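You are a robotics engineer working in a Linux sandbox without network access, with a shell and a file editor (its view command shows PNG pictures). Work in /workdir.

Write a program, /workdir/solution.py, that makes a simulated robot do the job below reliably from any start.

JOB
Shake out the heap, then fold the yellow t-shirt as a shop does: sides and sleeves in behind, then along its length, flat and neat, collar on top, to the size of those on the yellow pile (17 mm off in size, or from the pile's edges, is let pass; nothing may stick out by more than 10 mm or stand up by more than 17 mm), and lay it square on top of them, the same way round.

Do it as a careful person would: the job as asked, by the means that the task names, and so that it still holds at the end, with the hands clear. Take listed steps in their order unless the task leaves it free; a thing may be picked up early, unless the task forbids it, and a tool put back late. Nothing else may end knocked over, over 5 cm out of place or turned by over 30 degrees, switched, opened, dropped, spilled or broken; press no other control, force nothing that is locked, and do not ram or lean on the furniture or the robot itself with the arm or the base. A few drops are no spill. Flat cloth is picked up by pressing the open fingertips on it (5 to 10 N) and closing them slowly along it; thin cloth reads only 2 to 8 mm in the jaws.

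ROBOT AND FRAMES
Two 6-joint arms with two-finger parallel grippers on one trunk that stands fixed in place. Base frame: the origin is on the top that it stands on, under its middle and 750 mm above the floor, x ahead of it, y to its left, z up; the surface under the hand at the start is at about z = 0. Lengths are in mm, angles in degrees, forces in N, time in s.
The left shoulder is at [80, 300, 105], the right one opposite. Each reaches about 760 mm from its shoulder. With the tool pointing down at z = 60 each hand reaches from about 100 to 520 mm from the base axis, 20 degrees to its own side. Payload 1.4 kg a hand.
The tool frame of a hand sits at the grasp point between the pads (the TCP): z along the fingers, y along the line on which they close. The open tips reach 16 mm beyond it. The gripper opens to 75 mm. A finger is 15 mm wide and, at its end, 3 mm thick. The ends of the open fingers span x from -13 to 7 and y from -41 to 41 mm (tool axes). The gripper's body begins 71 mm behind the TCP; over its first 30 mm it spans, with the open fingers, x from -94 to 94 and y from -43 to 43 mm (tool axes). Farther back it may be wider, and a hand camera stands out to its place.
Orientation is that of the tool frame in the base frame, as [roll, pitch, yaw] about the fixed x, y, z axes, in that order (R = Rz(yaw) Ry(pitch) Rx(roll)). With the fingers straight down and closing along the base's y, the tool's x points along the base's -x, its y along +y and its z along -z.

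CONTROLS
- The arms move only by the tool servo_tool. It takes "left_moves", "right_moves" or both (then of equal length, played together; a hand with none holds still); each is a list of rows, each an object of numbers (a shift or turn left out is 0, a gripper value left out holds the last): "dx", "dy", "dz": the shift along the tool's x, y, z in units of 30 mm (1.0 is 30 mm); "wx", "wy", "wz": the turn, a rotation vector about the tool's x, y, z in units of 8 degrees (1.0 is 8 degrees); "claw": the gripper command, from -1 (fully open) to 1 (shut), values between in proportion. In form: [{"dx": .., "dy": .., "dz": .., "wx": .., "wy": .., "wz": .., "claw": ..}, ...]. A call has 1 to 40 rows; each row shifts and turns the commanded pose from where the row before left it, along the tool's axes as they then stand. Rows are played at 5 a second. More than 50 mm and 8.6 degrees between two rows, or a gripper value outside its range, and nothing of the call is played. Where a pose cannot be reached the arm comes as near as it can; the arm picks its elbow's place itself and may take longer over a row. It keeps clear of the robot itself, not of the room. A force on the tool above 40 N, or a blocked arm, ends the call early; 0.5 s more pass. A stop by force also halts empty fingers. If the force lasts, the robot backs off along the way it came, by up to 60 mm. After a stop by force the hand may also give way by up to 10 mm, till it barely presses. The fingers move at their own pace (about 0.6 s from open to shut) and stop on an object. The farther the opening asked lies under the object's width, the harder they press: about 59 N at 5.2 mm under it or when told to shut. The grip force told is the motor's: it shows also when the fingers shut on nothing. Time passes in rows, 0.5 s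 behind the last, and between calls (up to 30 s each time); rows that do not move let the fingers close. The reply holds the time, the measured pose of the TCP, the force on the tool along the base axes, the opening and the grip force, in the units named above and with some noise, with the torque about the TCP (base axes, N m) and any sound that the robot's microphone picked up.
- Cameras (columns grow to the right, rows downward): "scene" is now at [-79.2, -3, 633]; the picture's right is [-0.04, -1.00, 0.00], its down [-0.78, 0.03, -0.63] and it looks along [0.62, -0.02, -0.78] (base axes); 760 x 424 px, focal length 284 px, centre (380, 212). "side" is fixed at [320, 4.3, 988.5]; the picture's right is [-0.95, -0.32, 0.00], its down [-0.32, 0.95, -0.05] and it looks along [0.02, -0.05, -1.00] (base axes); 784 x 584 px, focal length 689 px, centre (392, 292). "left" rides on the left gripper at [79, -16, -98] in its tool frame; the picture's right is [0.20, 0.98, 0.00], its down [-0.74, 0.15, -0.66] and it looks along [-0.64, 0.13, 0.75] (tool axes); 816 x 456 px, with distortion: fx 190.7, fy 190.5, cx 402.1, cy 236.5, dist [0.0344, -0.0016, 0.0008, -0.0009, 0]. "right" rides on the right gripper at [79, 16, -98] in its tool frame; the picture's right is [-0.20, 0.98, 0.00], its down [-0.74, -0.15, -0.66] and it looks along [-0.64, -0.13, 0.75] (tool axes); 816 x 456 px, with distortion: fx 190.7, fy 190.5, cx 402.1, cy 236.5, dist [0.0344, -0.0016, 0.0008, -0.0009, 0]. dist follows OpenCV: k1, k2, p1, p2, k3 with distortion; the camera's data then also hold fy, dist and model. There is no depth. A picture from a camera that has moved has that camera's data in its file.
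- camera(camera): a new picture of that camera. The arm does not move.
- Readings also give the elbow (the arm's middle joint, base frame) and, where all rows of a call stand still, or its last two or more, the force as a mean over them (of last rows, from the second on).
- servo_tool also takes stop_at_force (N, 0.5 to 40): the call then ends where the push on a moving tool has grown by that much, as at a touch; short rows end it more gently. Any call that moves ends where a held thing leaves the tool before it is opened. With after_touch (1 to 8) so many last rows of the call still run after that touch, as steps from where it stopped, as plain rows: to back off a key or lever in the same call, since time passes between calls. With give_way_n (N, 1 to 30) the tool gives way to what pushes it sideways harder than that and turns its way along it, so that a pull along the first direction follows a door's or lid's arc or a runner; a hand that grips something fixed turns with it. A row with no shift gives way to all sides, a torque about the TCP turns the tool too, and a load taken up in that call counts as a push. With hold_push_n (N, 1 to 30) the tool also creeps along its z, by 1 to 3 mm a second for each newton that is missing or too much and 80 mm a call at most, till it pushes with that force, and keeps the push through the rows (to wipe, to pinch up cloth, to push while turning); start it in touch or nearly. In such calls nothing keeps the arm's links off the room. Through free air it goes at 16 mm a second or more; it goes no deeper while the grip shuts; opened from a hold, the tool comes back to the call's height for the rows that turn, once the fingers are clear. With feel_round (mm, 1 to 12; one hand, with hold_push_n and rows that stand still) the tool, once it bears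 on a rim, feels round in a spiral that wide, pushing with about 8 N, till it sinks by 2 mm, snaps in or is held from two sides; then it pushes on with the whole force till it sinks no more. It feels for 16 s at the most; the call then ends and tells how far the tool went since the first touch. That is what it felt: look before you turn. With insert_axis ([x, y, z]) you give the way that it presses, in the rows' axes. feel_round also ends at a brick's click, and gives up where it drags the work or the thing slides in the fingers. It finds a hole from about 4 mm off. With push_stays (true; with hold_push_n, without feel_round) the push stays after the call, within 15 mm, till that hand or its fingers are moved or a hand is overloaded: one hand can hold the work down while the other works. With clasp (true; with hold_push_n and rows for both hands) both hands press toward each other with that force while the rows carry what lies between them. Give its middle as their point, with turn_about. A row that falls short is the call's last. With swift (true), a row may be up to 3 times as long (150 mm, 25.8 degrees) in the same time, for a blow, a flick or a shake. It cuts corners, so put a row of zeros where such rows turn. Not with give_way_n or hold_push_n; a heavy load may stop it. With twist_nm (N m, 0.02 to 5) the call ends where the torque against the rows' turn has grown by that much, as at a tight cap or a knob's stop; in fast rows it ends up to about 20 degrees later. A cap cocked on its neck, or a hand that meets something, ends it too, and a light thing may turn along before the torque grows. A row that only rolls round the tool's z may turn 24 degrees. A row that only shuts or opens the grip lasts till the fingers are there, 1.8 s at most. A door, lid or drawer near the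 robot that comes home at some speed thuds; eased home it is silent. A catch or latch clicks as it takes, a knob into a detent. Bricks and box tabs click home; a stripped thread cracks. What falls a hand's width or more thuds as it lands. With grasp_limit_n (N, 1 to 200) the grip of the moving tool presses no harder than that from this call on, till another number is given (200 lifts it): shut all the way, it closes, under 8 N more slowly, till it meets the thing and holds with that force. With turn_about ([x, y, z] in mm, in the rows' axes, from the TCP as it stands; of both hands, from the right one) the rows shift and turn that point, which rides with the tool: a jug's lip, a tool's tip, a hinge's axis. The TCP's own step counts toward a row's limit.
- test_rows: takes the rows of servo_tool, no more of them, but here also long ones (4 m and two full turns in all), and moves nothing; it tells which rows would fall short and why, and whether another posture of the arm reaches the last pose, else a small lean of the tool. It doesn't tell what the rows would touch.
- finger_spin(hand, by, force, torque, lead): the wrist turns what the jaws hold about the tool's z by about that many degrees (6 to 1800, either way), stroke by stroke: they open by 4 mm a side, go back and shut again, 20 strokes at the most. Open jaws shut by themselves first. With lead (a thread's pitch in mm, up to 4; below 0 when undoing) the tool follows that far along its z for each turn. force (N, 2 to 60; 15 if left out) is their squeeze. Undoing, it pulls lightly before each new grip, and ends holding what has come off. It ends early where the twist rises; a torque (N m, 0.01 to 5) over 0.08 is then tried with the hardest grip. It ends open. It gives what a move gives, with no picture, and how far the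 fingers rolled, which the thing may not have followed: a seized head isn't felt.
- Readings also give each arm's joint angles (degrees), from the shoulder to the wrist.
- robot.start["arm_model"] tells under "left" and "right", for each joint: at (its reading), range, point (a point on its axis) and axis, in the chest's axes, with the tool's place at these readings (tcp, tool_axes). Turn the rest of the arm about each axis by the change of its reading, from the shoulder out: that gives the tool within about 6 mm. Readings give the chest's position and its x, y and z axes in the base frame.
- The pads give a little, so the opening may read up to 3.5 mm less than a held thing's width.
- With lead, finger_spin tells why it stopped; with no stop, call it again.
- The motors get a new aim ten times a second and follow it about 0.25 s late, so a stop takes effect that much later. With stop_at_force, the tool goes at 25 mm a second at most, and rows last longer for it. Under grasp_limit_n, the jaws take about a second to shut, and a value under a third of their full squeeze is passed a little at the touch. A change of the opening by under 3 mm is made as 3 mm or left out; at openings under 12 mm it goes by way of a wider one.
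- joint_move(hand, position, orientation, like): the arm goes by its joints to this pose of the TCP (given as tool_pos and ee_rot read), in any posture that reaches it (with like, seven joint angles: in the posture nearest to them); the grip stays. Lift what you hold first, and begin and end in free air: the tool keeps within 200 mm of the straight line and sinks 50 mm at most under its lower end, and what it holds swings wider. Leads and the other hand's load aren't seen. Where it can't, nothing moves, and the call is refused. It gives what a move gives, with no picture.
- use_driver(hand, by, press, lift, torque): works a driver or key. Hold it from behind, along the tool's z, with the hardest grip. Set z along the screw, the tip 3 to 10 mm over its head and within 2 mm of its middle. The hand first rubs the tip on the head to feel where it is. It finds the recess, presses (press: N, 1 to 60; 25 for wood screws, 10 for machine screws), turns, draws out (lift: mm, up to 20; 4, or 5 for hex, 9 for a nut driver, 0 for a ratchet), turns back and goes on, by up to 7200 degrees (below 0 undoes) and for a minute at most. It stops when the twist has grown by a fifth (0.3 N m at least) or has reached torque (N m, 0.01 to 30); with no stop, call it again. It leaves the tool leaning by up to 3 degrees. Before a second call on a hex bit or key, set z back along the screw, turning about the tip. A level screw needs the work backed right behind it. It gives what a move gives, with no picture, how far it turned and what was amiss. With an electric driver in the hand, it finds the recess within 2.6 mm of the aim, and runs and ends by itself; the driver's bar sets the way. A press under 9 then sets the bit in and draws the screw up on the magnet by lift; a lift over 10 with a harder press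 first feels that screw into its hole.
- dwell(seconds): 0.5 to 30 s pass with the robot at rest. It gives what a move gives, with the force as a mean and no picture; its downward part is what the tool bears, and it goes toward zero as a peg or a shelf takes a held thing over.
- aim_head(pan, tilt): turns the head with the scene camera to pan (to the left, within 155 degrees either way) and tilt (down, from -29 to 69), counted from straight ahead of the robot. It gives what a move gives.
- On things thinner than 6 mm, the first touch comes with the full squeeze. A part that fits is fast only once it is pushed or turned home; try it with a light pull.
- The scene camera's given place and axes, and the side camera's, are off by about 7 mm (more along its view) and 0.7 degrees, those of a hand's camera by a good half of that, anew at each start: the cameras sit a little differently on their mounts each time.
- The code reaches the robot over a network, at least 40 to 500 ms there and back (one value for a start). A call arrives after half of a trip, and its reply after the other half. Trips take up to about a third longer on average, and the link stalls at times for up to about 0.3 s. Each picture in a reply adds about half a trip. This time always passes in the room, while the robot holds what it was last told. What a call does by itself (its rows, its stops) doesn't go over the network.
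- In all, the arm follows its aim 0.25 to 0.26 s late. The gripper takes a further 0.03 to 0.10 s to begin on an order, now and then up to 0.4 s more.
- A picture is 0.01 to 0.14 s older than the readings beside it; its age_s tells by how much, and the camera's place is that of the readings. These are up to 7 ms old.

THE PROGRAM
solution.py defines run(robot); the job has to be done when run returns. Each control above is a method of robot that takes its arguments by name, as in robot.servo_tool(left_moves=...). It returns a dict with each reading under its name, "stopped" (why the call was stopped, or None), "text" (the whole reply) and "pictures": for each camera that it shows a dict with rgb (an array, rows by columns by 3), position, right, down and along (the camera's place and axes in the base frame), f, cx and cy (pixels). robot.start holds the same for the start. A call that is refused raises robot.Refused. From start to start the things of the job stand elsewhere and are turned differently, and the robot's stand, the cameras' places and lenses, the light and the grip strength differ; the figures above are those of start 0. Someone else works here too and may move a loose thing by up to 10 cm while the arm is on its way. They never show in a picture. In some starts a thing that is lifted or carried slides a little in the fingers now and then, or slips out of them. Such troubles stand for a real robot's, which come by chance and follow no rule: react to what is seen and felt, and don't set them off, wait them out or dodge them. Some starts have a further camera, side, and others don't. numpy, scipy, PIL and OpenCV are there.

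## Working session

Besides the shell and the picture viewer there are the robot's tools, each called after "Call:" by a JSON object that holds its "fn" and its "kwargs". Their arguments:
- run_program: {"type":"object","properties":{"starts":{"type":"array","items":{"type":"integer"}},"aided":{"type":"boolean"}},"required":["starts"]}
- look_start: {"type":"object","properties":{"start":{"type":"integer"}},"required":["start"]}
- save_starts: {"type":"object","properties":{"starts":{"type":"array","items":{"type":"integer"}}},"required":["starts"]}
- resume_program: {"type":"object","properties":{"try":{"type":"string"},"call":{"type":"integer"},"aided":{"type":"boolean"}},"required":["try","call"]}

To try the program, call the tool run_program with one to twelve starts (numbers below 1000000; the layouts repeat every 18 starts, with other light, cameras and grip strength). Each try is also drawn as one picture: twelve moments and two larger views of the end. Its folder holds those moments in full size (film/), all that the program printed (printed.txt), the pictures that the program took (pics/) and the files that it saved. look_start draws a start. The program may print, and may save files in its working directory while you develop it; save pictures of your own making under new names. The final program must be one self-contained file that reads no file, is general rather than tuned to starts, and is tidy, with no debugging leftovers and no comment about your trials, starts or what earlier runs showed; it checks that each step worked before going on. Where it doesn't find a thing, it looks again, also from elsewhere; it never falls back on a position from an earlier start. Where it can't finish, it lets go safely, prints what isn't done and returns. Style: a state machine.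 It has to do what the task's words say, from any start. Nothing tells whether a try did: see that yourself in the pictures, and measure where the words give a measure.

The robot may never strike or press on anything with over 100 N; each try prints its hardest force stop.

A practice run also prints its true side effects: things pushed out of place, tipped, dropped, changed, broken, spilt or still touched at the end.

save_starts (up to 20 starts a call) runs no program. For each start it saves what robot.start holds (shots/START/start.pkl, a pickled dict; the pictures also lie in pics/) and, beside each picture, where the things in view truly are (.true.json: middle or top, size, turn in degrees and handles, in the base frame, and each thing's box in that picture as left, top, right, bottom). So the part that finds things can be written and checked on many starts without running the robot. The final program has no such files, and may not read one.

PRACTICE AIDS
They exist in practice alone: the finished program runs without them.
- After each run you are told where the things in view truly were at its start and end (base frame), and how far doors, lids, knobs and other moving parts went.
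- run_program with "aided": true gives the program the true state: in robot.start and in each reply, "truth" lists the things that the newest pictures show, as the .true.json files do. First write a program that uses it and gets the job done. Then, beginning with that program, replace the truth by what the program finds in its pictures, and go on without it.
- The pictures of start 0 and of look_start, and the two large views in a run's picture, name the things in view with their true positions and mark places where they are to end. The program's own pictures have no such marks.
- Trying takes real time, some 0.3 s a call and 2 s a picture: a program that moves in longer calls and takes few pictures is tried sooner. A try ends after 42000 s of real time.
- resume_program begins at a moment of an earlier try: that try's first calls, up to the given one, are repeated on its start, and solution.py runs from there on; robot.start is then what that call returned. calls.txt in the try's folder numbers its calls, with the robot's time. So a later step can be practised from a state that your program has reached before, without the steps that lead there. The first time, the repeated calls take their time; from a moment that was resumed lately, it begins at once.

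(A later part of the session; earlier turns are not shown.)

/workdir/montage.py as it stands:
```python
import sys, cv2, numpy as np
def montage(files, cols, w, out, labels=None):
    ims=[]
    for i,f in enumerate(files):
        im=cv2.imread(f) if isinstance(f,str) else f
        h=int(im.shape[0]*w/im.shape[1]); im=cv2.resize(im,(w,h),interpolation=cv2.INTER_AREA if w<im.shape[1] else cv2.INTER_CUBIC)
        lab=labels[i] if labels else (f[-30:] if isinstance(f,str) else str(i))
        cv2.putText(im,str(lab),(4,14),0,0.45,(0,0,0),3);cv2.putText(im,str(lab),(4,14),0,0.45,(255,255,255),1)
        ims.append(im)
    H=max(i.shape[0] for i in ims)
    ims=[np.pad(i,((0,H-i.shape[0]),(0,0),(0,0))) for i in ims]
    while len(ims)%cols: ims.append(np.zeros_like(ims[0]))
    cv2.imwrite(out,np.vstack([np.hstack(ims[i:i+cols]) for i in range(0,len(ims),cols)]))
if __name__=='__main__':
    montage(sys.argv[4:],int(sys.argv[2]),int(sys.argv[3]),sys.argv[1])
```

```bash
cd /workdir && cat src/e_job.py; cat devx.py
```

```text
# ------------------------------------------------------------------ the job

PARKED, BESIDE = (310.0, -395.0), (365.0, -215.0)
HEM_GRIP = 70.0
TIME_LIMIT = 1500.0


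class Spoilt(Trouble):
    """The shirt does not lie as a state needs it; it has to be shaken out anew."""


class Job(Skills):
    """The state machine. A state looks, checks what it finds, acts, and returns the next state."""

    def __init__(self, robot):
        super().__init__(robot)
        self.holder, self.holds_end, self.trades = "left", False, 0
        self.half_span, self.drape = 0.0, None
        self.hem, self.hem_way = None, 1.0
        self.shirt = None
        self.sides_open = []
        self.far_offset = dict(self.offset)

    def survey(self):
        self.edges = table_edges([self.look(pan, 52) for pan in (45, 0, -45)])
        self.arms.walls = [edge for edge in self.edges if abs(wrap(bearing(edge[0]) - 150)) < 90]
        return self.park_tray

    def park_tray(self):
        """Slides the tray out of the room that the spread shirt needs."""
        found = self.find_pile()[1]
        self.pile_size = np.array([found.length + 4, found.width])
        if self.work.local(self.pile.box(*self.pile_size / 2 + TRAY_MARGIN))[:, 1].max() < -228:
            return self.grab_heap
        self.slide_tray(self.work.moved(*PARKED))
        return self.park_tray

    # Shaking out

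    def find_heap(self):
        for aside in (15, -25, 55):
            try:
                return lying(self.look_at_shirt(54, aside), Frame((0, 0)), (80, 640), (-480, 640), (55.0,), 4.0).core()
            except Trouble:
                continue
        raise Trouble("the heap is not seen")

    def grab_heap(self):
        arms = self.arms
        arms.move([self.rest(high=True)])
        place = self.find_heap()
        hand = "left" if place[1] > -130 else "right"
        arms.move([Leg({hand: arms.goal(hand, at(place, 230.0), lean=20, gap=OPEN_GAP)})])
        place = place + lying(self.picture(hand), Frame(place), (-190, 190), (-190, 190), (55.0,), 4.0).core()
        for z in (76.0, 40.0, 4.0):
            arms.move([Leg({hand: arms.goal(hand, at(place, z + 70), lean=12, gap=OPEN_GAP)}),
                       Leg({hand: arms.goal(hand, at(place, z), lean=10)}, pace=30), Leg({hand: Goal(gap=0.0)}, rows=4)])
            if arms.opening(hand) > 0.7:
                self.holder, self.holds_end = hand, False
                return self.hang
        raise Trouble("the fingers got no hold of the heap")

    def hang(self):
        """Hangs the shirt from one hand, shakes it, trails its lowest end on the table and takes that."""
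        arms, hand = self.arms, self.holder
        side, other = SIDE[hand], OTHER[hand]

        def holding(u, v, z, lean):
            return {hand: arms.goal(hand, self.work.point(u, side * v, z), lean=lean)}

        arms.move([Leg(self.shifted([hand], 60 * UP)), Leg({**holding(330, 40, 220, 40), **self.rest([other]).goals}),
                   Leg(holding(320, 45, 535, 85))])
        self.shake([hand])
        length = np.clip(arms.tcp(hand)[2] - self.look_at_hanging([hand]).extent(1)[0], 240, 520)
        arms.move([Leg(holding(330, -50, length + 5, 70)), Leg(holding(330, 205, length - 140, 50))])
        self.take(lambda scene: self.tip_spot(other, lying(scene, self.work, (120, 560), (-300, 300)), (0, -side)))
        self.holder = other
        if self.holds_end:
            self.trades = 0
            return self.stretch
        arms.move([Leg({hand: Goal(gap=OPEN_GAP)}, rows=2)])
        self.holds_end = True
        return self.hang

    def stretch(self):
        """Pulls the shirt taut between the hands, shakes it, and tells from its outline by what it hangs."""
        low = [hand for hand in HANDS if self.arms.pos[hand][2] < 40]
        self.arms.move([Leg(self.shifted(low, 70 * UP)), self.abreast(380, 130, 240, 40), self.abreast(400, 130, 490, 75)])
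        self.half_span = self.tauten(255)
        self.shake(HANDS)
        self.drape = self.look_at_hanging(HANDS)
        depths = self.drape.depths(np.arange(-100, 101, 40))
        if self.half_span < 172 and min(depths) > 355:
            return self.set_down_hem
        if min(depths) > 255 and np.ptp(depths) < 55:
            return self.lay_hem_far
        self.trades += 1
        if self.trades > 5:
            raise Spoilt("the shirt does not come open")
        return self.trade

    def trade(self):
        """Lays the shirt out; the hand with the older grip lets go and takes the far tip on the other's side."""
        arms, keeper, other = self.arms, self.holder, OTHER[self.holder]
        side, half = SIDE[keeper], self.half_span
        v, z = self.drape.tip((0.3 * side, -1))
        depth = np.clip(self.drape.top - z, 200, 440)
        shift = np.clip(side * v - 10, 0, 130)

        def hands_at(u, near, far, z, lean):
            return Leg({hand: arms.goal(hand, self.work.point(u, SIDE[hand] * v, z), lean=lean)
                        for hand, v in ((keeper, near), (other, min(far, 215)))})

        end = max(690 - depth - 200, 215)
        arms.move([hands_at(450, half - shift, half + shift, depth + 25, 65),
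                   hands_at(end, min(max(half - shift, 135), 215), half, max(depth - 255, 50), 40)]
                  + self.release([other], 45) + [self.rest([other])])
        self.take(lambda scene: self.tip_spot(other, lying(scene, self.work, (end + 50, 600), (-250, 250)), (1, 0.3 * side)))
        self.holder = other
        return self.stretch

    def lay_hem_far(self):
        """Lays the shirt, which hangs by its sleeves, on the table with its hem away from the robot."""
        half, depth = self.half_span + 2, np.median(self.drape.depths(np.arange(-100, 101, 40)))
        self.arms.move([self.abreast(480, half, depth + 25, 60), self.abreast(480, half, depth - 10, 55),
                        self.abreast(240, half, depth - 255, 10), self.abreast(215, half, 35, 0)]
                       + self.release(HANDS, 40, 90) + [self.rest()])
        self.hem, self.hem_way = self.work.moved(450, 0), 1.0
        return self.take_hem

    def set_down_hem(self):
        """Sets the hem down to take it anew: as it is if the print faces the robot, else turned for the hands to swap."""
        arms, half = self.arms, self.half_span

        def hands_at(u, v, z, turn, lean):
            frame = self.work.moved(u, v, turn)
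            return Leg({hand: arms.goal(hand, frame.point(0, SIDE[hand] * half, z), lean=lean) for hand in HANDS})

        if self.drape.print_area > 2500:
            legs = [hands_at(440, 0, 420, 0, 65), hands_at(390, 0, 200, 0, 35), hands_at(225, 0, 35, 0, 0)]
            self.hem = self.work.moved(215, 0)
        else:
            legs = [hands_at(380, 30, 450, -45, 75), hands_at(370, 90, 380, -80, 65), hands_at(360, 110, 190, -90, 40),
                    hands_at(320, -20, 40, -102, 5)]
            self.hem = self.work.moved(318, -30, 78)
        arms.move(legs + self.release(HANDS, 40, 80) + [self.rest()])
        self.hem_way = -1.0
        return self.take_hem

    def hem_corners(self, scene):
        """The spots on the hem, just inside its corners, at which the fingers close across it."""
        way, frame = self.hem_way, self.hem
        shape = lying(scene, frame, (-130, 130), (-240, 240))
        left, right = (shape.tip((1.4 * way, side)) for side in (1, -1))
        turn = bearing(left - right) - 90
        if not 255 < np.linalg.norm(left - right) < 355 or abs(turn) > 32:
            raise Spoilt("the hem does not lie open")
        frame = frame.moved(*(left + right) / 2, turn)
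        shape = lying(scene, frame, (-90, 90), (-220, 220))
        wishes = {}
        for hand in HANDS:
            side = SIDE[hand]
            v = shape.edge(1, side, *sorted([-10 * way, -36 * way]))[0]
            u = shape.edge(0, way, *sorted([v - 30 * side, v - 6 * side]))[0]
            wishes[hand] = (u - 5 * way, v - 13 * side, -90 * side)
        self.half_span = (wishes["left"][1] - wishes["right"][1]) / 2
        return self.spots(frame, wishes, 34.0)

    def take_hem(self):
        """Shakes the shirt by the corners of its hem."""
        self.take(self.hem_corners)
        half = self.half_span = self.half_span + 4
        self.arms.move([Leg(self.shifted(HANDS, 70 * UP)), self.along_hem(380, half - 8, 240, 45),
                        self.along_hem(420, half, 490, 82)])
        self.shake(HANDS)
        self.drape = self.look_at_hanging(HANDS)
        if min(self.drape.depths(np.arange(-100, 101, 40))) < 340:
            self.trades += 1
            return self.stretch
        return self.spread if self.drape.print_area > 2500 else self.set_down_hem

    def spread(self):
        """Draws the shirt out over the table's edge, so that it lies face down with its hem toward the robot."""
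        half = self.half_span
        self.arms.move([self.along_hem(590, half, 460, 80), self.along_hem(590, half, 440, 78, rows=3),
                        self.along_hem(240, half, 118, 20, 62), self.along_hem(122, half - 2, 24, 20, 48, pace=30)]
                       + self.release(HANDS, 24, 70) + [self.rest()])
        self.hem, self.hem_way = self.work.moved(115, 0), -1.0
        return self.check_spread

    def check_spread(self):
        shirt = Spread(self.look_at_shirt(), self.hem)
        sleeves = [SIDE[hand] * shirt.shape.tip((0, SIDE[hand]))[1] for hand in HANDS]
        if shirt.shape.print_area > 1500:
            raise Spoilt("the shirt lies face up")
        if shirt.half < 142 or min(sleeves) < shirt.half + 12 or abs(wrap(shirt.frame.heading - self.work.heading)) > 12:
            return self.take_hem
        self.shirt, self.sides_open = shirt.frame, list(HANDS)
        return self.fold_side

    # Folding

    def fold_side(self):
        """Turns one side in, by its cuff and its corner of the hem together."""
        own = self.sides_open[0]
        side, gap = SIDE[own], 30.0
        outward = side * direction(self.shirt.heading + 90)

        def cuff_and_corner(scene):
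            shape = lying(scene, self.shirt, (-40, 500), (-290, 290))
            border = shape.border(1, side, 220, 440)
            outer = border[side * border[:, 1] > (side * border[:, 1]).max() - 32]
            (u, v), corner = outer[len(outer) // 2], shape.edge(1, side, 20, 50)[0]
            return self.spots(self.shirt, {own: (u, v - 8 * side, 0.0), OTHER[own]: (32.0, corner - 6 * side, 0.0)}, gap, 20.0)

        ends = {}
        for hand, spot in self.take(cuff_and_corner).items():
            u, v = self.shirt.local(spot.xy)
            width = self.pile_size[1] + (2 if hand == own else -24)
            place = self.shirt.place([u, side * (width + gap / 2) - v]) + self.offset[hand]
            ends[hand] = at(place, 28.0), spot.att + at(18 * outward, 0.0)
        self.far_offset[own] = self.offset[own]
        self.arms.move(self.arcs(ends, 0.92))
        self.check_grip(HANDS)
        self.arms.move(self.release(HANDS, 22, 60, -16 * outward) + [self.rest()])
        self.sides_open.pop(0)
        return self.fold_side if self.sides_open else self.fold_length

    def fold_length(self):
        """Takes the hem, with the sides that are turned in on it, and lays it on the shoulders."""
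        strips = []

        def hem(scene):
            strip = Spread(scene, self.shirt, 8.0)
            strips.append(strip)
            if strip.half > self.pile_size[1] / 2 + 15:
                raise Spoilt("the sides are not folded in")
            spots = {}
            for hand in HANDS:
                v = SIDE[hand] * HEM_GRIP
                u = strip.shape.edge(0, -1, v - 14, v + 10)[0]
                spots[hand] = Spot(strip.frame.place([u + 7, v]), facing(strip.frame, hand, 96, 2, 26), 34.0)
            return spots

        self.take(hem, heights=(4.0, 10.0))
        strip, frame = strips[-1], strips[-1].frame

        def carried(u, z, forward):
            return Leg({hand: Goal(at(frame.place([u, SIDE[hand] * (HEM_GRIP - 3)]) + self.offset[hand], z),
                                   facing(frame, hand, 96, forward, 27)) for hand in HANDS}, pace=35)

        legs = [carried(22, 60, 6), carried(45, 150, 22), carried(56, 237, 40)]
        self.offset = dict(self.far_offset)
        self.arms.move(legs + [carried(140, 185, 20), carried(240, 130, 5), carried(298, 74, -5)])
        self.peek(True)
        self.arms.move([carried(311, 48, -8)])
        self.check_grip(HANDS)
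        self.arms.move(self.smooth_off(frame.heading) + [self.rest()])
        self.shirt = frame.moved(362 - self.pile_size[0] / 2, 0, 180)
        return self.check_folded

    def check_folded(self):
        bundle = Folded(self.look_at_shirt(), self.shirt, (4.0, 16.0))
        self.shirt = bundle.frame
        return self.fetch_tray

    # Stacking

    def fetch_tray(self):
        """Slides the tray next to the folded shirt, where both hands reach the pile."""
        self.find_pile()
        edge = self.work.local(self.shirt.box(*self.pile_size / 2))[:, 1].min()
        target = self.work.moved(BESIDE[0], min(BESIDE[1], edge - 18 - TRAY_MARGIN - self.pile_size[1] / 2))
        if np.linalg.norm(self.pile.origin - target.origin) < 28 and abs(wrap(self.pile.heading - target.heading)) < 8:
            return self.stack
        self.slide_tray(target)
        return self.fetch_tray

    def stack(self):
        """Lifts the shirt by its shoulders and hem together, sets its fold on the pile's, and lays it over, face up."""
        arms = self.arms
        scene, pile = self.find_pile()
        half, inward = self.pile_size[1] / 2 - 18, 22.0

        def spot(hand, frame, u, z, forward):
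            xy, att = frame.place([u, SIDE[hand] * half]), facing(frame, hand, 90, forward, inward)
            return Spot(xy, arms.leaned_clear(hand, at(xy + self.offset[hand], z), att, radial(hand, xy)), 54.0)

        def holding(frame, offsets, u, z, forward, pace):
            return Leg({hand: Goal(at(frame.place([u, SIDE[hand] * half]) + offsets[hand], z),
                                   facing(frame, hand, 90, forward, inward + forward / 8)) for hand in HANDS}, pace=pace)

        hover = PILE_TOP + 55
        self.sight({hand: spot(hand, pile.frame, -pile.length / 2 + 45, hover, 20) for hand in HANDS}, scene, hover, (14.0, PILE_TOP - 6))
        offsets = dict(self.offset)
        arms.move([Leg(self.shifted(HANDS, 70 * UP)), self.rest()])
        self.offset = dict(self.far_offset)

        def shoulders(scene):
            self.shirt = Folded(scene, self.shirt, (4.0, 16.0)).frame
            frame = self.shirt.moved(0, 0, 180)
            shape = lying(scene, frame, (-170, 170), (-150, 150), (5.0, 12.0))
            return {hand: spot(hand, frame, shape.edge(0, 1, SIDE[hand] * (half - 4) - 9, SIDE[hand] * (half - 4) + 9)[0] - 16, TIP, -13)
                    for hand in HANDS}

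        spots = self.take(shoulders, hover=66.0, heights=(5.0, 12.0))
        frame = self.shirt.moved(0, 0, 180)
        grip = np.mean([frame.local(spot.xy)[0] for spot in spots.values()]) - 10
        log('    grip', grip)
        self.peek(True)
        arms.move([holding(frame, self.offset, grip + 5, 60, -5, 25), holding(frame, self.offset, grip - 40, 170, 15, 35),
                   holding(frame, self.offset, grip - 70, 295, 40, 35), holding(pile.frame, offsets, 115, 295, 48, 30)])
        self.peek()
        self.check_grip(HANDS)
        arms.move([holding(pile.frame, offsets, *step) for step in
                   ((120, 245, 42, 25), (20, 175, 32, 30), (-grip + 35, 115, 32, 30), (-grip - 8, 80, 35, 15))])
        self.check_grip(HANDS)
        self.peek(True)
        arms.move(self.smooth_off(pile.frame.heading + 180) + [self.rest(high=True)])
        return self.check_stack

    def check_stack(self):
        self.look(bearing(self.pile.origin + [80, 0]), 54)
        return self.return_tray

    def return_tray(self):
        if self.home is not None:
            self.slide_tray(self.home)
        self.arms.move([self.rest(high=True)])
        return None

    # Running

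    def recover(self, state, trouble, failures):
        print(f"{state.__name__}: {trouble}")
        self.let_go()
        in_the_air = (self.hang, self.stretch, self.trade, self.lay_hem_far, self.set_down_hem, self.take_hem, self.spread)
        if isinstance(trouble, Spoilt) or state in in_the_air or failures % 3 == 0:
            return self.park_tray
        return state

    def run(self):
        state, failures = self.survey, {}
        while state is not None and self.arms.reading["t"] < TIME_LIMIT:
            try:
                state = self.step(state)
            except (Trouble, self.robot.Refused) as trouble:
                failures[state] = failures.get(state, 0) + 1
                state = self.recover(state, trouble, failures[state])

    def step(self, state):
        return state()
import time, os, builtins, glob, pickle, traceback
for _f in sorted(glob.glob('/workdir/src/[a-z]_*.py')): exec(compile(open(_f).read(),_f,'exec'))
np.set_printoptions(precision=1, suppress=True, linewidth=200)
def log(*a):
    with open('log.txt','a') as f: builtins.print(*a,file=f)
def variant(): return int(os.getcwd().split('start')[-1].split('_')[0])
def I(v): return np.round(v).astype(int).tolist()
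class Spy:
    """logs every call of the robot"""
    def __init__(s,robot): s._r=robot; s.start=robot.start; s.Refused=robot.Refused; s.t0=time.time(); s.truth=robot.start.get('truth'); s.tag=''; s.arms=None; s.n=0; s.cpu=0; s.t=0
    def thing(s,name):
        for t in s.truth or []:
            if t['name']==name: return t
    def shirt(s): return s.thing('yellow t-shirt')
    def __getattr__(s,name):
        f=getattr(s._r,name)
        def g(**k):
            cpu=time.process_time()-s.cpu; r=f(**k); s.n+=1; s.cpu=time.process_time(); s.t=r.get('t',s.t)
            if r.get('truth'): s.truth=r['truth']
            o=f" #{s.n} [{time.time()-s.t0:.0f}s t={r.get('t','')}] {'' if name=='servo_tool' else name} {k.get('camera','')}{s.tag} {r['stopped'] or ''}"; s.tag=''
            if name=='servo_tool':
                for h in HANDS:
                    if h+'_moves' in k:
                        p=np.array(r[h+'_tool_pos']); o+=f" | {h[0]}{len(k[h+'_moves'])} {I(p)}"+(f" e{I(p-s.arms.pos[h])} a{I(s.arms.att[h])}" if s.arms else '')+f" F{I(r[h+'_wrist_force'])} g{r[h+'_finger_gap']}/{r[h+'_grip_force']:.0f}"
                ex=[l for l in r['text'].split('\n') if not l.startswith(('stops so far','t:','left_','right_','chest','head pan','left joints allow','right joints allow'))]
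                if ex: o+="\n   >> "+" / ".join(ex)[:400]
            t=s.shirt()
            if t and name=='camera' and k['camera'] in ('scene','side'): o+=f" {I(t['own_corners'])} n{I(t['neck'])} open {t['lies_open']} top {t['top_z']}"
            log(o.replace(', ',',')); return r
        return g
def slot(n):
    """a distinct number for each of the runs started together"""
    for i in range(n):
        try:
            os.close(os.open(f'/workdir/slots/{i}',os.O_CREAT|os.O_EXCL)); return i
        except FileExistsError: pass
    return 0

class Stop(Exception): pass
SIDE_AFTER=('check_spread','fold_length','check_folded','check_stack')
class Dev(Job):
    """the job with logging; stops before a named state or after so many troubles"""
    stop_at=None; max_troubles=3; limit=330
    def __init__(s,robot):
        r=Spy(robot); super().__init__(r); r.arms=s.arms; s.r=r; s.troubles=0
    def step(s,state):
        n=state.__name__; log(f'= {n} t={s.r.t} #{s.r.n}')
        if n in SIDE_AFTER: s.side()
        if n==s.stop_at or s.r.t>s.limit: raise Stop()
        return state()
    def side(s):
        try: s.r.camera(camera='side')
        except s.r.Refused: pass
    def peek(s,hands=False):
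        s.side(); s.r.camera(camera='scene')
        if hands: s.r.camera(camera='left'); s.r.camera(camera='right')
    def recover(s,state,trouble,k):
        log('= TROUBLE',type(trouble).__name__,trouble,'| line',[f.name for f in traceback.extract_tb(trouble.__traceback__)][3:]); s.troubles+=1
        if s.troubles>=s.max_troubles: raise Stop()
        return super().recover(state,trouble,k)
    def look_at_hanging(s,hands):
        sh=super().look_at_hanging(hands); log(f'=   hang area {sh.area/1000:.0f}k print {sh.print_area:.0f} at {I(sh.marks.mean(0)) if len(sh.marks) else None} depths {I(sh.depths(np.arange(-100,101,40)))} half {s.half_span:.0f}'); return sh
    def match(s,hand,scene,xy,z):
        super().match(hand,scene,xy,z); log(f'    match {hand} {I(xy)} offset {I(s.offset[hand])}')
    def go(s,first=None):
        if first: s.survey=getattr(s,first)
        try: s.run()
        except Stop: log('= STOP')
        except Exception: log('= CRASH',traceback.format_exc())
        log(f'= END t={s.r.t} real {time.time()-s.r.t0:.0f}')
def resumed(robot,pile=(337,-446,6)):
    j=Dev(robot); j.pile=Frame(pile[:2],pile[2]); j.pile_size=np.array([224,186.])
    j.edges=[(direction(a),o) for a,o in ((0,555),(90,425),(180,200),(-90,900))]; j.arms.walls=j.edges[1:3]
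    return j
def guarded(f):
    def g(robot):
        try: f(robot)
        except Exception: log('= CRASH',traceback.format_exc())
    return g
```

Call:
{"fn": "resume_program", "kwargs": {"try": "038_start26", "call": 68, "aided": true}}

```text
start 26: the program ran to its end; ended at 210 s after 59 calls; force stops 0; side effects: rs tray was pushed out of place; picture: runs/041_start26/film.png
truly, at the start (base frame, mm): yellow t-shirt middle [366.0, -66.0, 33.0], its own corners (two of the hem, then the upper outer ends) [[378.0, -44.0, 1.0], [378.0, -96.0, 2.0], [414.0, -143.0, 1.0], [309.0, -27.0, 1.0]], the middle of its top edge [373.0, -91.0, 69.0], 18% lying open; folded yellow t-shirt middle [338.0, -446.0, 35.0], turned 96.0 degrees; folded yellow t-shirt middle [334.0, -445.0, 14.0], turned 95.0 degrees; stock tray middle [337.0, -443.0, 11.0], turned 96.0 degrees
truly, at the end (base frame, mm): yellow t-shirt middle [384.0, -219.0, 60.0], its own corners (two of the hem, then the upper outer ends) [[278.0, -252.0, 60.0], [301.0, -220.0, 61.0], [379.0, -235.0, 63.0], [375.0, -185.0, 55.0]], the middle of its top edge [277.0, -213.0, 69.0], 26% lying open; folded yellow t-shirt middle [371.0, -224.0, 35.0], turned 92.0 degrees; folded yellow t-shirt middle [369.0, -219.0, 14.0], turned 90.0 degrees; stock tray middle [371.0, -221.0, 11.0], turned 91.0 degrees
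```

```bash
cd /workdir && sh sl.sh 041; cat pt.py; cat sl.sh
```

```text
= fold_length t=0 #0
 #1 [1s t=] camera side  [[127,-33,19],[142,34,28],[458,1,15],[457,44,27]] n[554,23,2] open 0.53 top 31.0
 #4 [4s t=132.9]    | l16 [122,60,50] e[3,-1,2] a[2,-21,-94] F[1,-1,0] g33.6/0 | r16 [125,-74,51] e[-3,0,3] a[2,31,98] F[-1,0,0] g33.3/0
    match left [137, 64] offset [-20, 4]
    match right [138, -76] offset [-7, 8]
 #7 [11s t=134.7]    | l4 [120,67,23] e[3,-2,12] a[2,-21,-94] F[-2,6,13] g33.6/0 | r4 [127,-69,22] e[-4,-1,11] a[1,26,98] F[-2,-5,11] g33.6/0
 #8 [23s t=136.6]    | l3 [124,62,24] e[9,-8,11] a[2,-21,-94] F[0,2,11] g2.9/37 | r3 [136,-60,23] e[1,7,11] a[1,26,98] F[1,-1,6] g2.6/56
 #9 [58s t=141.8]    | l22 [420,78,76] e[1,-2,2] a[-8,-25,-94] F[-5,1,-2] g2.6/35 | r22 [415,-56,82] e[-4,2,8] a[2,32,98] F[4,3,1] g2.2/56
 #10 [59s t=] camera side  [[405,-27,86],[430,26,55],[385,4,13],[388,50,21]] n[482,22,2] open 0.29 top 88.0
 #14 [70s t=143.2]    | l1 [432,79,50] e[0,-2,2] a[-7,-27,-93] F[-4,2,0] g2.6/35 | r1 [428,-56,54] e[-4,1,6] a[-1,32,98] F[-2,0,0] g2.2/56
 #15 [85s t=147.7]    | l19 [331,319,230] e[1,-1,0] a[30,2,4] F[2,0,3] g21.8/0 | r19 [328,-318,234] e[-2,2,4] a[30,-2,-4] F[3,2,4] g21.8/0
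= check_folded t=147.7 #15
 #16 [85s t=] camera side  [[459,-22,20],[441,25,5],[386,4,11],[390,52,16]] n[482,22,2] open 0.29 top 41.0
= fetch_tray t=147.7 #17
 #18 [86s t=149.4]    | l4 [272,320,397] e[2,0,-3] a[57,5,5] F[0,-1,-4] g21.8/0 | r4 [267,-322,403] e[-3,-2,3] a[57,-5,-5] F[0,2,-3] g21.8/0
 #21 [89s t=154.3]    | r11 [336,-573,67] e[-1,1,1] a[13,17,6] F[-5,6,-2] g21.8/0
 #23 [90s t=155.9]    | r4 [336,-566,29] e[-1,0,4] a[11,17,6] F[-1,0,1] g21.8/0
 #24 [91s t=157.1]    | r2 [335,-560,26] e[-2,1,0] a[11,17,6] F[2,-4,0] g6.7/44
 #25 [96s t=160.5]    | r14 [358,-335,24] e[6,-9,-2] a[0,16,0] F[-1,-1,0] g5.8/26
 #26 [97s t=162.1]    | r5 [349,-348,151] e[-3,-1,1] a[8,16,0] F[-1,0,-2] g15.7/0
= fetch_tray t=162.1 #26
 #27 [98s t=164.2]    | l7 [272,320,397] e[2,0,-3] a[57,5,5] F[0,1,0] g21.8/0 | r7 [265,-321,402] e[-5,-1,2] a[57,-5,-5] F[-1,1,3] g15.7/0
= stack t=165.5 #29
 #30 [100s t=166.5]    | l1 [272,320,397] e[2,0,-3] a[57,5,5] F[0,-1,-2] g21.8/0 | r1 [265,-320,402] e[-5,0,2] a[57,-5,-5] F[0,-1,0] g15.7/0
 #33 [104s t=172.3]    | l16 [302,-156,99] e[2,1,-2] a[21,-21,-87] F[1,-3,0] g54.7/0 | r16 [300,-311,105] e[-3,-1,4] a[19,23,93] F[0,0,0] g53.8/0
    match left [306, -163] offset [-8, 8]
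    match right [314, -313] offset [-10, 24]
 #36 [107s t=176.5]    | l15 [331,319,230] e[1,-1,0] a[30,2,4] F[-3,-2,-3] g54.7/0 | r15 [326,-319,232] e[-4,1,2] a[30,-2,-4] F[-1,0,0] g53.8/0
 #39 [110s t=181.7]    | l14 [458,92,67] e[3,1,1] a[-9,-24,-91] F[-8,2,-3] g54.7/0 | r14 [443,-61,74] e[-4,2,8] a[-8,25,89] F[-6,-4,-1] g53.8/0
    match left [461, 85] offset [-4, 6]
    match right [459, -65] offset [-3, 8]
 #42 [124s t=184.3]    | l8 [460,89,23] e[3,-2,23] a[-13,-22,-91] F[0,1,10] g54.4/0 | r8 [452,-55,23] e[-3,2,23] a[-13,22,89] F[4,1,9] g53.4/0
 #43 [196s t=191.0]    | l3 [455,88,22] e[2,-5,20] a[-13,-22,-91] F[3,-1,7] g4.8/56 | r3 [451,-54,26] e[-9,4,24] a[-13,22,89] F[-2,0,5] g7.7/13
    grip 69.9
 #44 [198s t=] camera side  [[452,-17,28],[454,25,7],[398,4,12],[403,51,15]] n[467,22,8] open 0.25 top 36.0
 #48 [254s t=196.4]    | l20 [478,-146,290] e[-1,0,-5] a[60,-36,-87] F[-5,7,-4] g4.5/56 | r20 [478,-276,296] e[-7,2,0] a[71,32,101] F[-1,0,-1] g6.7/8
 #49 [255s t=] camera side  [[475,-237,299],[492,-210,283],[508,-234,223],[502,-182,218]] n[499,-205,302] open 0.1 top 317.0
 #51 [300s t=200.6]    | l16 [290,-157,81] e[4,-1,1] a[36,-24,-87] F[1,-3,1] g4.5/56 | r16 [290,-289,86] e[-1,0,6] a[38,29,109] F[2,-1,2] g6.7/8
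 #52 [302s t=] camera side  [[284,-249,80],[306,-219,67],[379,-234,63],[375,-184,55]] n[312,-212,84] open 0.24 top 96.0
 #56 [338s t=208.4]    | l29 [273,321,401] e[3,1,1] a[57,5,5] F[0,-2,-4] g21.8/0 | r29 [264,-321,405] e[-6,-1,5] a[57,-5,-5] F[0,-2,3] g21.8/0
= check_stack t=208.4 #56
 #57 [338s t=] camera side  [[278,-252,60],[301,-220,61],[379,-235,63],[375,-185,55]] n[277,-213,69] open 0.26 top 90.0
= return_tray t=209.9 #59
= STOP
= END t=209.9 real 340
090_side 092_scene 094_left 095_right 100_side 101_scene 102_left 103_right 106_side 107_scene 110_scene 112_right 120_scene 123_scene 125_left 126_right 130_scene 132_left 133_right 137_side 138_scene 139_left 140_right 142_side 143_scene 145_side 146_scene 147_left 148_right 150_side 152_scene """pt.py RUN cols name:xc:yc:z[:half] ... top views (or name@r0:r1:c0:c1 crops) -> v/a.png"""
import sys,os
from vis import *
from montage import montage
d=sorted(glob.glob('runs/'+sys.argv[1]))[-1]; ims=[]; labs=[]
for a in sys.argv[3:]:
    if '@' in a:
        n,r=a.split('@'); r0,r1,c0,c1=map(int,r.split(':')); f=sorted(glob.glob(f'{d}/pics/{n}*.png'))[0]
        ims.append(np.ascontiguousarray(load(f)['rgb'][r0:r1,c0:c1,::-1]))
    else:
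        n,xc,yc,z,*r=a.split(':'); xc,yc,z=int(xc),int(yc),int(z); h=int(r[0]) if r else 170; f=sorted(glob.glob(f'{d}/pics/{n}*.png'))[0]
        ims.append(top(load(f),(xc-h,xc+h),(yc-h,yc+h),z,h/240))
    labs.append(f.split('/')[-1][:-4])
if os.path.exists('v/a.png'): os.remove('v/a.png')
montage(ims,int(sys.argv[2]),400,'v/a.png',labs)
cut -c1-${2:-210} runs/$1*/log.txt | grep -v "aim_head\|camera scene\|camera left\|camera right"; ls runs/$1*/pics | grep png | sed 's/.png//' | tr '\n' ' '
```

View /workdir/runs/041_start26/film.png

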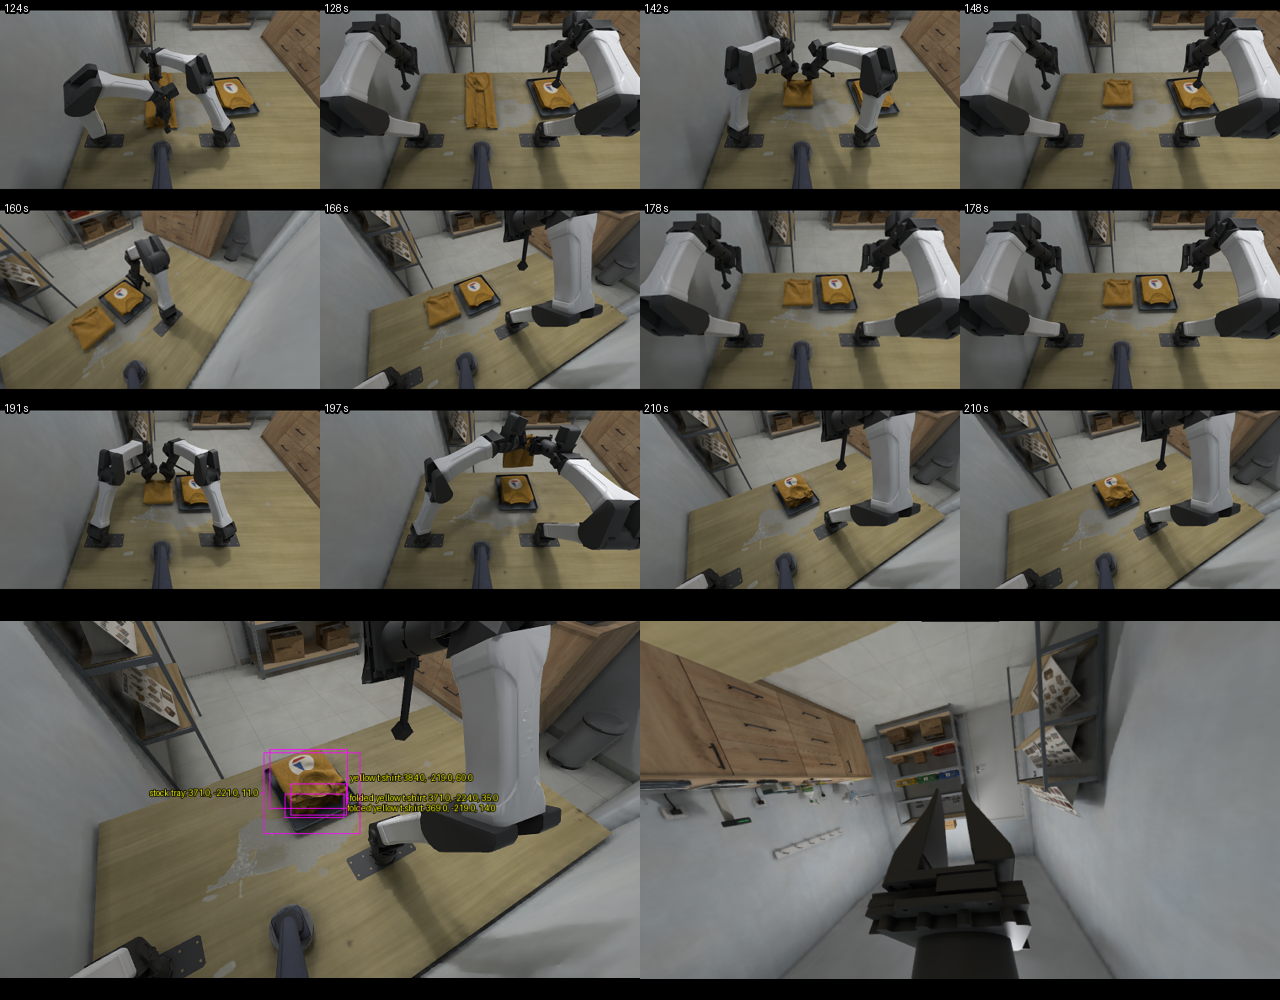

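```bash
cd /workdir && python pt.py '041*' 3 106:390:10:15 137:390:10:15 150:370:-220:70 107:390:10:15 152:370:-220:70 123:370:-220:45
```

```text
(no output)
```

View /workdir/v/a.png

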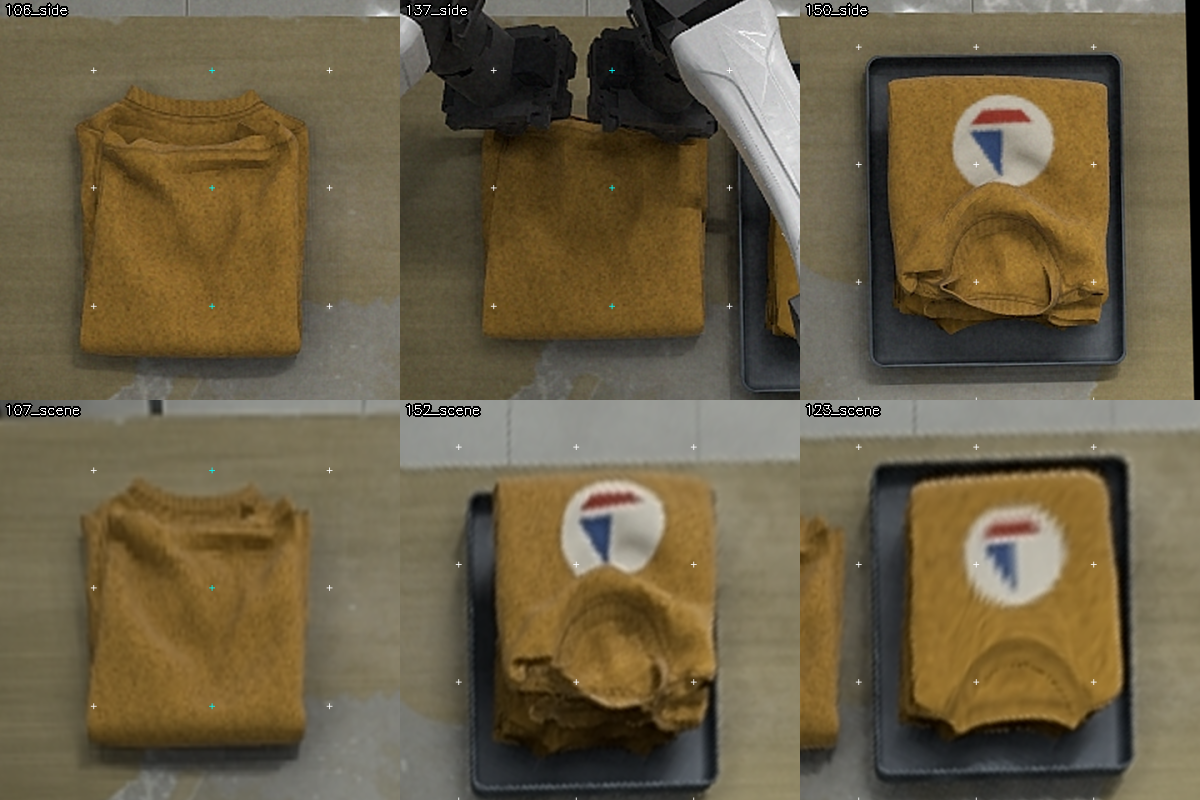

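```bash
cd /workdir && python pt.py '041*' 3 139@60:400:230:570 140@60:400:230:570 143@0:260:300:560 147@60:400:230:570 148@60:400:230:570 146@80:300:280:500 
```

```text
(no output)
```

View /workdir/v/a.png

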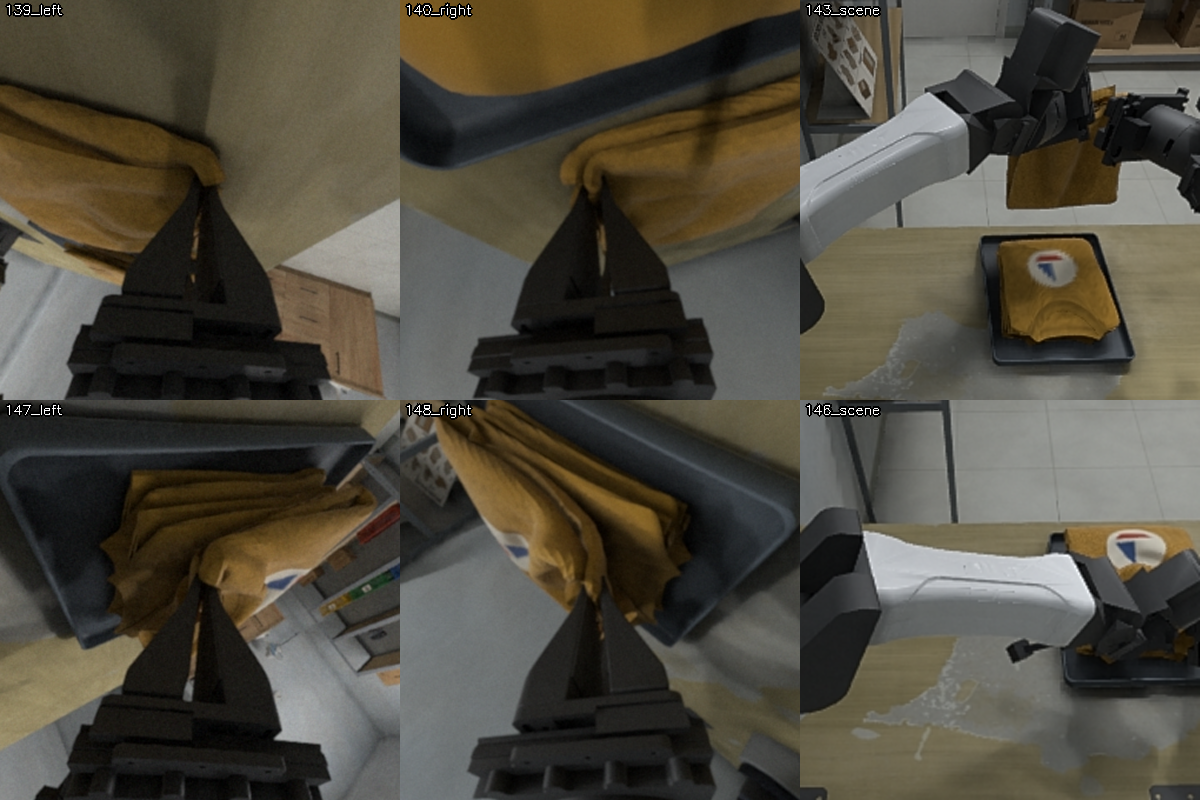

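```bash
cd /workdir && sh sl.sh 040 170 | tail -32; diff /tmp/src_bak_040/e_job.py src/e_job.py
```

```text
= fetch_tray t=150.1 #12
 #13 [111s t=152.1]    | l4 [272,318,401] e[2,-2,1] a[57,5,5] F[2,-2,3] g22.1/0 | r4 [266,-323,404] e[-4,-3,4] a[57,-5,-5] F[0,0,0] g22.4/0
 #16 [114s t=156.8]    | r11 [343,-565,69] e[-1,3,3] a[13,17,6] F[0,1,0] g22.4/0
 #18 [116s t=158.4]    | r4 [344,-565,29] e[0,0,4] a[11,17,6] F[-1,1,1] g22.4/0
 #19 [117s t=159.6]    | r2 [342,-563,28] e[-1,-4,2] a[11,17,6] F[-3,4,0] g3.8/37
 #20 [121s t=162.8]    | r13 [376,-339,26] e[5,-9,0] a[0,16,0] F[-1,0,-1] g5.4/25
 #21 [122s t=164.4]    | r5 [368,-350,152] e[-3,0,2] a[8,16,0] F[4,-1,2] g16.3/0
= fetch_tray t=164.4 #21
 #22 [123s t=166.4]    | l7 [272,318,401] e[2,-2,1] a[57,5,5] F[0,1,1] g22.1/0 | r7 [266,-322,404] e[-4,-2,4] a[57,-5,-5] F[0,-2,2] g16.3/0
= stack t=167.8 #24
 #25 [125s t=168.8]    | l1 [272,318,401] e[2,-2,1] a[57,5,5] F[0,0,1] g22.1/0 | r1 [266,-322,404] e[-4,-2,4] a[57,-5,-5] F[0,-2,-1] g16.3/0
 #28 [128s t=174.0]    | l14 [459,-148,106] e[4,-1,5] a[17,-39,-86] F[-1,1,-1] g43.2/0 | r14 [475,-301,104] e[-4,1,3] a[1,22,94] F[0,1,1] g40.3/0
    match left [474, -152] offset [-9, 4]
    match right [486, -310] offset [-2, 11]
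 #31 [131s t=177.9]    | l14 [335,320,228] e[5,0,-2] a[30,2,4] F[2,-1,4] g43.2/0 | r14 [329,-320,233] e[-1,0,3] a[30,-2,-4] F[1,0,0] g40.3/0
 #34 [134s t=183.1]    | l15 [338,89,64] e[4,0,2] a[5,-22,-87] F[-4,1,-2] g43.2/0 | r15 [344,-60,65] e[-4,1,3] a[3,22,93] F[-4,-3,-2] g40.3/0
    match left [343, 85] offset [-9, 10]
    match right [351, -73] offset [-6, 5]
 #37 [150s t=185.5]    | l7 [343,91,21] e[9,-4,16] a[5,-22,-87] F[0,1,10] g43.2/0 | r7 [348,-62,22] e[3,6,17] a[3,22,93] F[-2,0,6] g40.3/0
 #38 [227s t=192.5]    | l4 [345,91,22] e[20,-9,17] a[5,-22,-87] F[0,1,5] g7.0/24 | r4 [354,-61,26] e[11,12,21] a[3,22,93] F[0,0,5] g6.1/36
    bundle [np.float64(206.87790697674419)] 84.0
 #39 [280s t=198.0]    | l23 [243,-166,284] e[2,0,-2] a[53,-28,-86] F[0,8,-5] g6.4/22 | r23 [256,-317,286] e[-4,-1,0] a[61,24,102] F[2,1,-2] g5.8/34
 #40 [282s t=] camera side  [[301,-327,116],[290,-206,113],[271,-263,161],[276,-217,154]] n[271,-251,69] open 0.1 top 297.0
 #44 [337s t=202.7]    | l17 [453,-151,84] e[1,-2,2] a[20,-31,-86] F[-4,3,-1] g6.4/22 | r17 [470,-299,87] e[-1,1,5] a[8,23,94] F[-2,0,-1] g5.1/56
 #45 [339s t=] camera side  [[325,-335,41],[334,-209,62],[351,-259,61],[352,-212,67]] n[291,-246,47] open 0.26 top 96.0
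 #49 [368s t=207.8]    | l19 [272,320,400] e[2,0,0] a[57,5,5] F[0,-2,-4] g21.4/0 | r19 [267,-318,403] e[-3,2,3] a[57,-5,-5] F[-1,2,0] g21.8/0
= check_stack t=207.8 #49
 #50 [368s t=] camera side  [[325,-335,41],[333,-209,61],[351,-259,61],[352,-213,67]] n[290,-245,47] open 0.28 top 90.0
= return_tray t=209.4 #52
= STOP
= END t=209.4 real 370
090_side 092_scene 094_left 095_right 102_side 103_scene 106_scene 108_right 116_scene 119_scene 121_left 122_right 126_scene 128_left 129_right 134_side 135_scene 136_left 137_right 139_side 140_scene 141_left 142_right 144_side 146_scene 5c5
< PARKED, BESIDE = (310.0, -395.0), (378.0, -215.0)
---
> PARKED, BESIDE = (310.0, -395.0), (365.0, -215.0)
244c244
<                 spots[hand] = Spot(strip.frame.place([u + 12, v]), facing(strip.frame, hand, 96, 2, 26), 44.0)
---
>                 spots[hand] = Spot(strip.frame.place([u + 7, v]), facing(strip.frame, hand, 96, 2, 26), 34.0)
249,256d248
<         overhangs = self.room_on_table(frame.place([strip.length, 0])) < -15
<         length = 2 * self.pile_size[0] - 14 if overhangs else strip.length
<         end = length - 72
< 
<         def carried(share, z, forward):
<             offsets = {hand: (1 - share) * self.offset[hand] + share * self.far_offset[hand] for hand in HANDS}
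<             return Leg({hand: Goal(at(frame.place([20 + share * (end - 20), SIDE[hand] * HEM_GRIP]) + offsets[hand], z),
<                                    facing(frame, hand, 96, forward, 26)) for hand in HANDS}, pace=35)
258,259c250,258
<         self.arms.move([carried(0.02, 55, 6), carried(0.2, 126, 8), carried(0.52, 166, 10), carried(0.8, 126, 10),
<                         carried(0.97, 68, 10), carried(1.0, 48, 10)])
---
>         def carried(u, z, forward):
>             return Leg({hand: Goal(at(frame.place([u, SIDE[hand] * (HEM_GRIP - 3)]) + self.offset[hand], z),
>                                    facing(frame, hand, 96, forward, 27)) for hand in HANDS}, pace=35)
> 
>         legs = [carried(22, 60, 6), carried(45, 150, 22), carried(56, 237, 40)]
>         self.offset = dict(self.far_offset)
>         self.arms.move(legs + [carried(140, 185, 20), carried(240, 130, 5), carried(298, 74, -5)])
>         self.peek(True)
>         self.arms.move([carried(311, 48, -8)])
262c261
<         self.shirt = frame.moved(length - self.pile_size[0] / 2, 0, 180)
---
>         self.shirt = frame.moved(362 - self.pile_size[0] / 2, 0, 180)
283c282
<         """Lifts the shirt by its fold, sets its collar on the pile's, and lays it over, face up."""
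---
>         """Lifts the shirt by its shoulders and hem together, sets its fold on the pile's, and lays it over, face up."""
286c285
<         half, inward = self.pile_size[1] / 2 - 14, 22.0
---
>         half, inward = self.pile_size[1] / 2 - 18, 22.0
288,293c287,289
<         def fold_spots(frame, z, forward):
<             spots = {}
<             for hand in HANDS:
<                 xy, att = frame.place([0, SIDE[hand] * half]), facing(frame, hand, 90, forward, inward)
<                 spots[hand] = Spot(xy, arms.leaned_clear(hand, at(xy + self.offset[hand], z), att, radial(hand, xy)), 42.0)
<             return spots
---
>         def spot(hand, frame, u, z, forward):
>             xy, att = frame.place([u, SIDE[hand] * half]), facing(frame, hand, 90, forward, inward)
>             return Spot(xy, arms.leaned_clear(hand, at(xy + self.offset[hand], z), att, radial(hand, xy)), 54.0)
297c293
<                                    facing(frame, hand, 90, forward, inward)) for hand in HANDS}, pace=pace)
---
>                                    facing(frame, hand, 90, forward, inward + forward / 8)) for hand in HANDS}, pace=pace)
300c296
<         self.sight(fold_spots(pile.frame.moved(pile.length / 2 - 15, 0), hover, 0), scene, hover, (14.0, PILE_TOP - 6))
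---
>         self.sight({hand: spot(hand, pile.frame, -pile.length / 2 + 45, hover, 20) for hand in HANDS}, scene, hover, (14.0, PILE_TOP - 6))
303c299
<         lengths = []
---
>         self.offset = dict(self.far_offset)
305,316c301,311
<         def fold_ends(scene):
<             bundle = Folded(scene, self.shirt, (4.0, 16.0))
<             self.shirt = bundle.frame
<             lengths.append(bundle.length)
<             return fold_spots(bundle.frame.moved(bundle.length / 2 - 8, 0, 180), TIP, 4)
< 
<         self.take(fold_ends, hover=62.0, heights=(8.0, 20.0))
<         frame, end = self.shirt.moved(0, 0, 180), self.pile_size[0] / 2 - 28
<         log('    bundle', lengths, end)
<         arms.move([holding(frame, self.offset, -90, 50, 0, 25), holding(frame, self.offset, -20, 170, 15, 35),
<                    holding(frame, self.offset, -60, 292, 46, 35), holding(pile.frame, offsets, -128, 286, 48, 30)])
<         self.check_grip(HANDS)
---
>         def shoulders(scene):
>             self.shirt = Folded(scene, self.shirt, (4.0, 16.0)).frame
>             frame = self.shirt.moved(0, 0, 180)
>             shape = lying(scene, frame, (-170, 170), (-150, 150), (5.0, 12.0))
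>             return {hand: spot(hand, frame, shape.edge(0, 1, SIDE[hand] * (half - 4) - 9, SIDE[hand] * (half - 4) + 9)[0] - 16, TIP, -13)
>                     for hand in HANDS}
> 
>         spots = self.take(shoulders, hover=66.0, heights=(5.0, 12.0))
>         frame = self.shirt.moved(0, 0, 180)
>         grip = np.mean([frame.local(spot.xy)[0] for spot in spots.values()]) - 10
>         log('    grip', grip)
317a313,316
>         arms.move([holding(frame, self.offset, grip + 5, 60, -5, 25), holding(frame, self.offset, grip - 40, 170, 15, 35),
>                    holding(frame, self.offset, grip - 70, 295, 40, 35), holding(pile.frame, offsets, 115, 295, 48, 30)])
>         self.peek()
>         self.check_grip(HANDS)
319c318
<                    ((-134, 266, 44, 25), (-126, 230, 32, 25), (-22, 172, 20, 30), (end - 38, 117, 12, 30), (end, 82, 10, 15))])
---
>                    ((120, 245, 42, 25), (20, 175, 32, 30), (-grip + 35, 115, 32, 30), (-grip - 8, 80, 35, 15))])
322c321
<         arms.move(self.smooth_off(pile.frame.heading) + [self.rest(high=True)])
---
>         arms.move(self.smooth_off(pile.frame.heading + 180) + [self.rest(high=True)])
```

```bash
cd /workdir && python pt.py '040*' 3 102:450:10:15 144:380:-230:70 146:380:-230:70 134@100:460:300:660 135@0:260:300:560 141@60:400:230:570
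```

```text
(no output)
```

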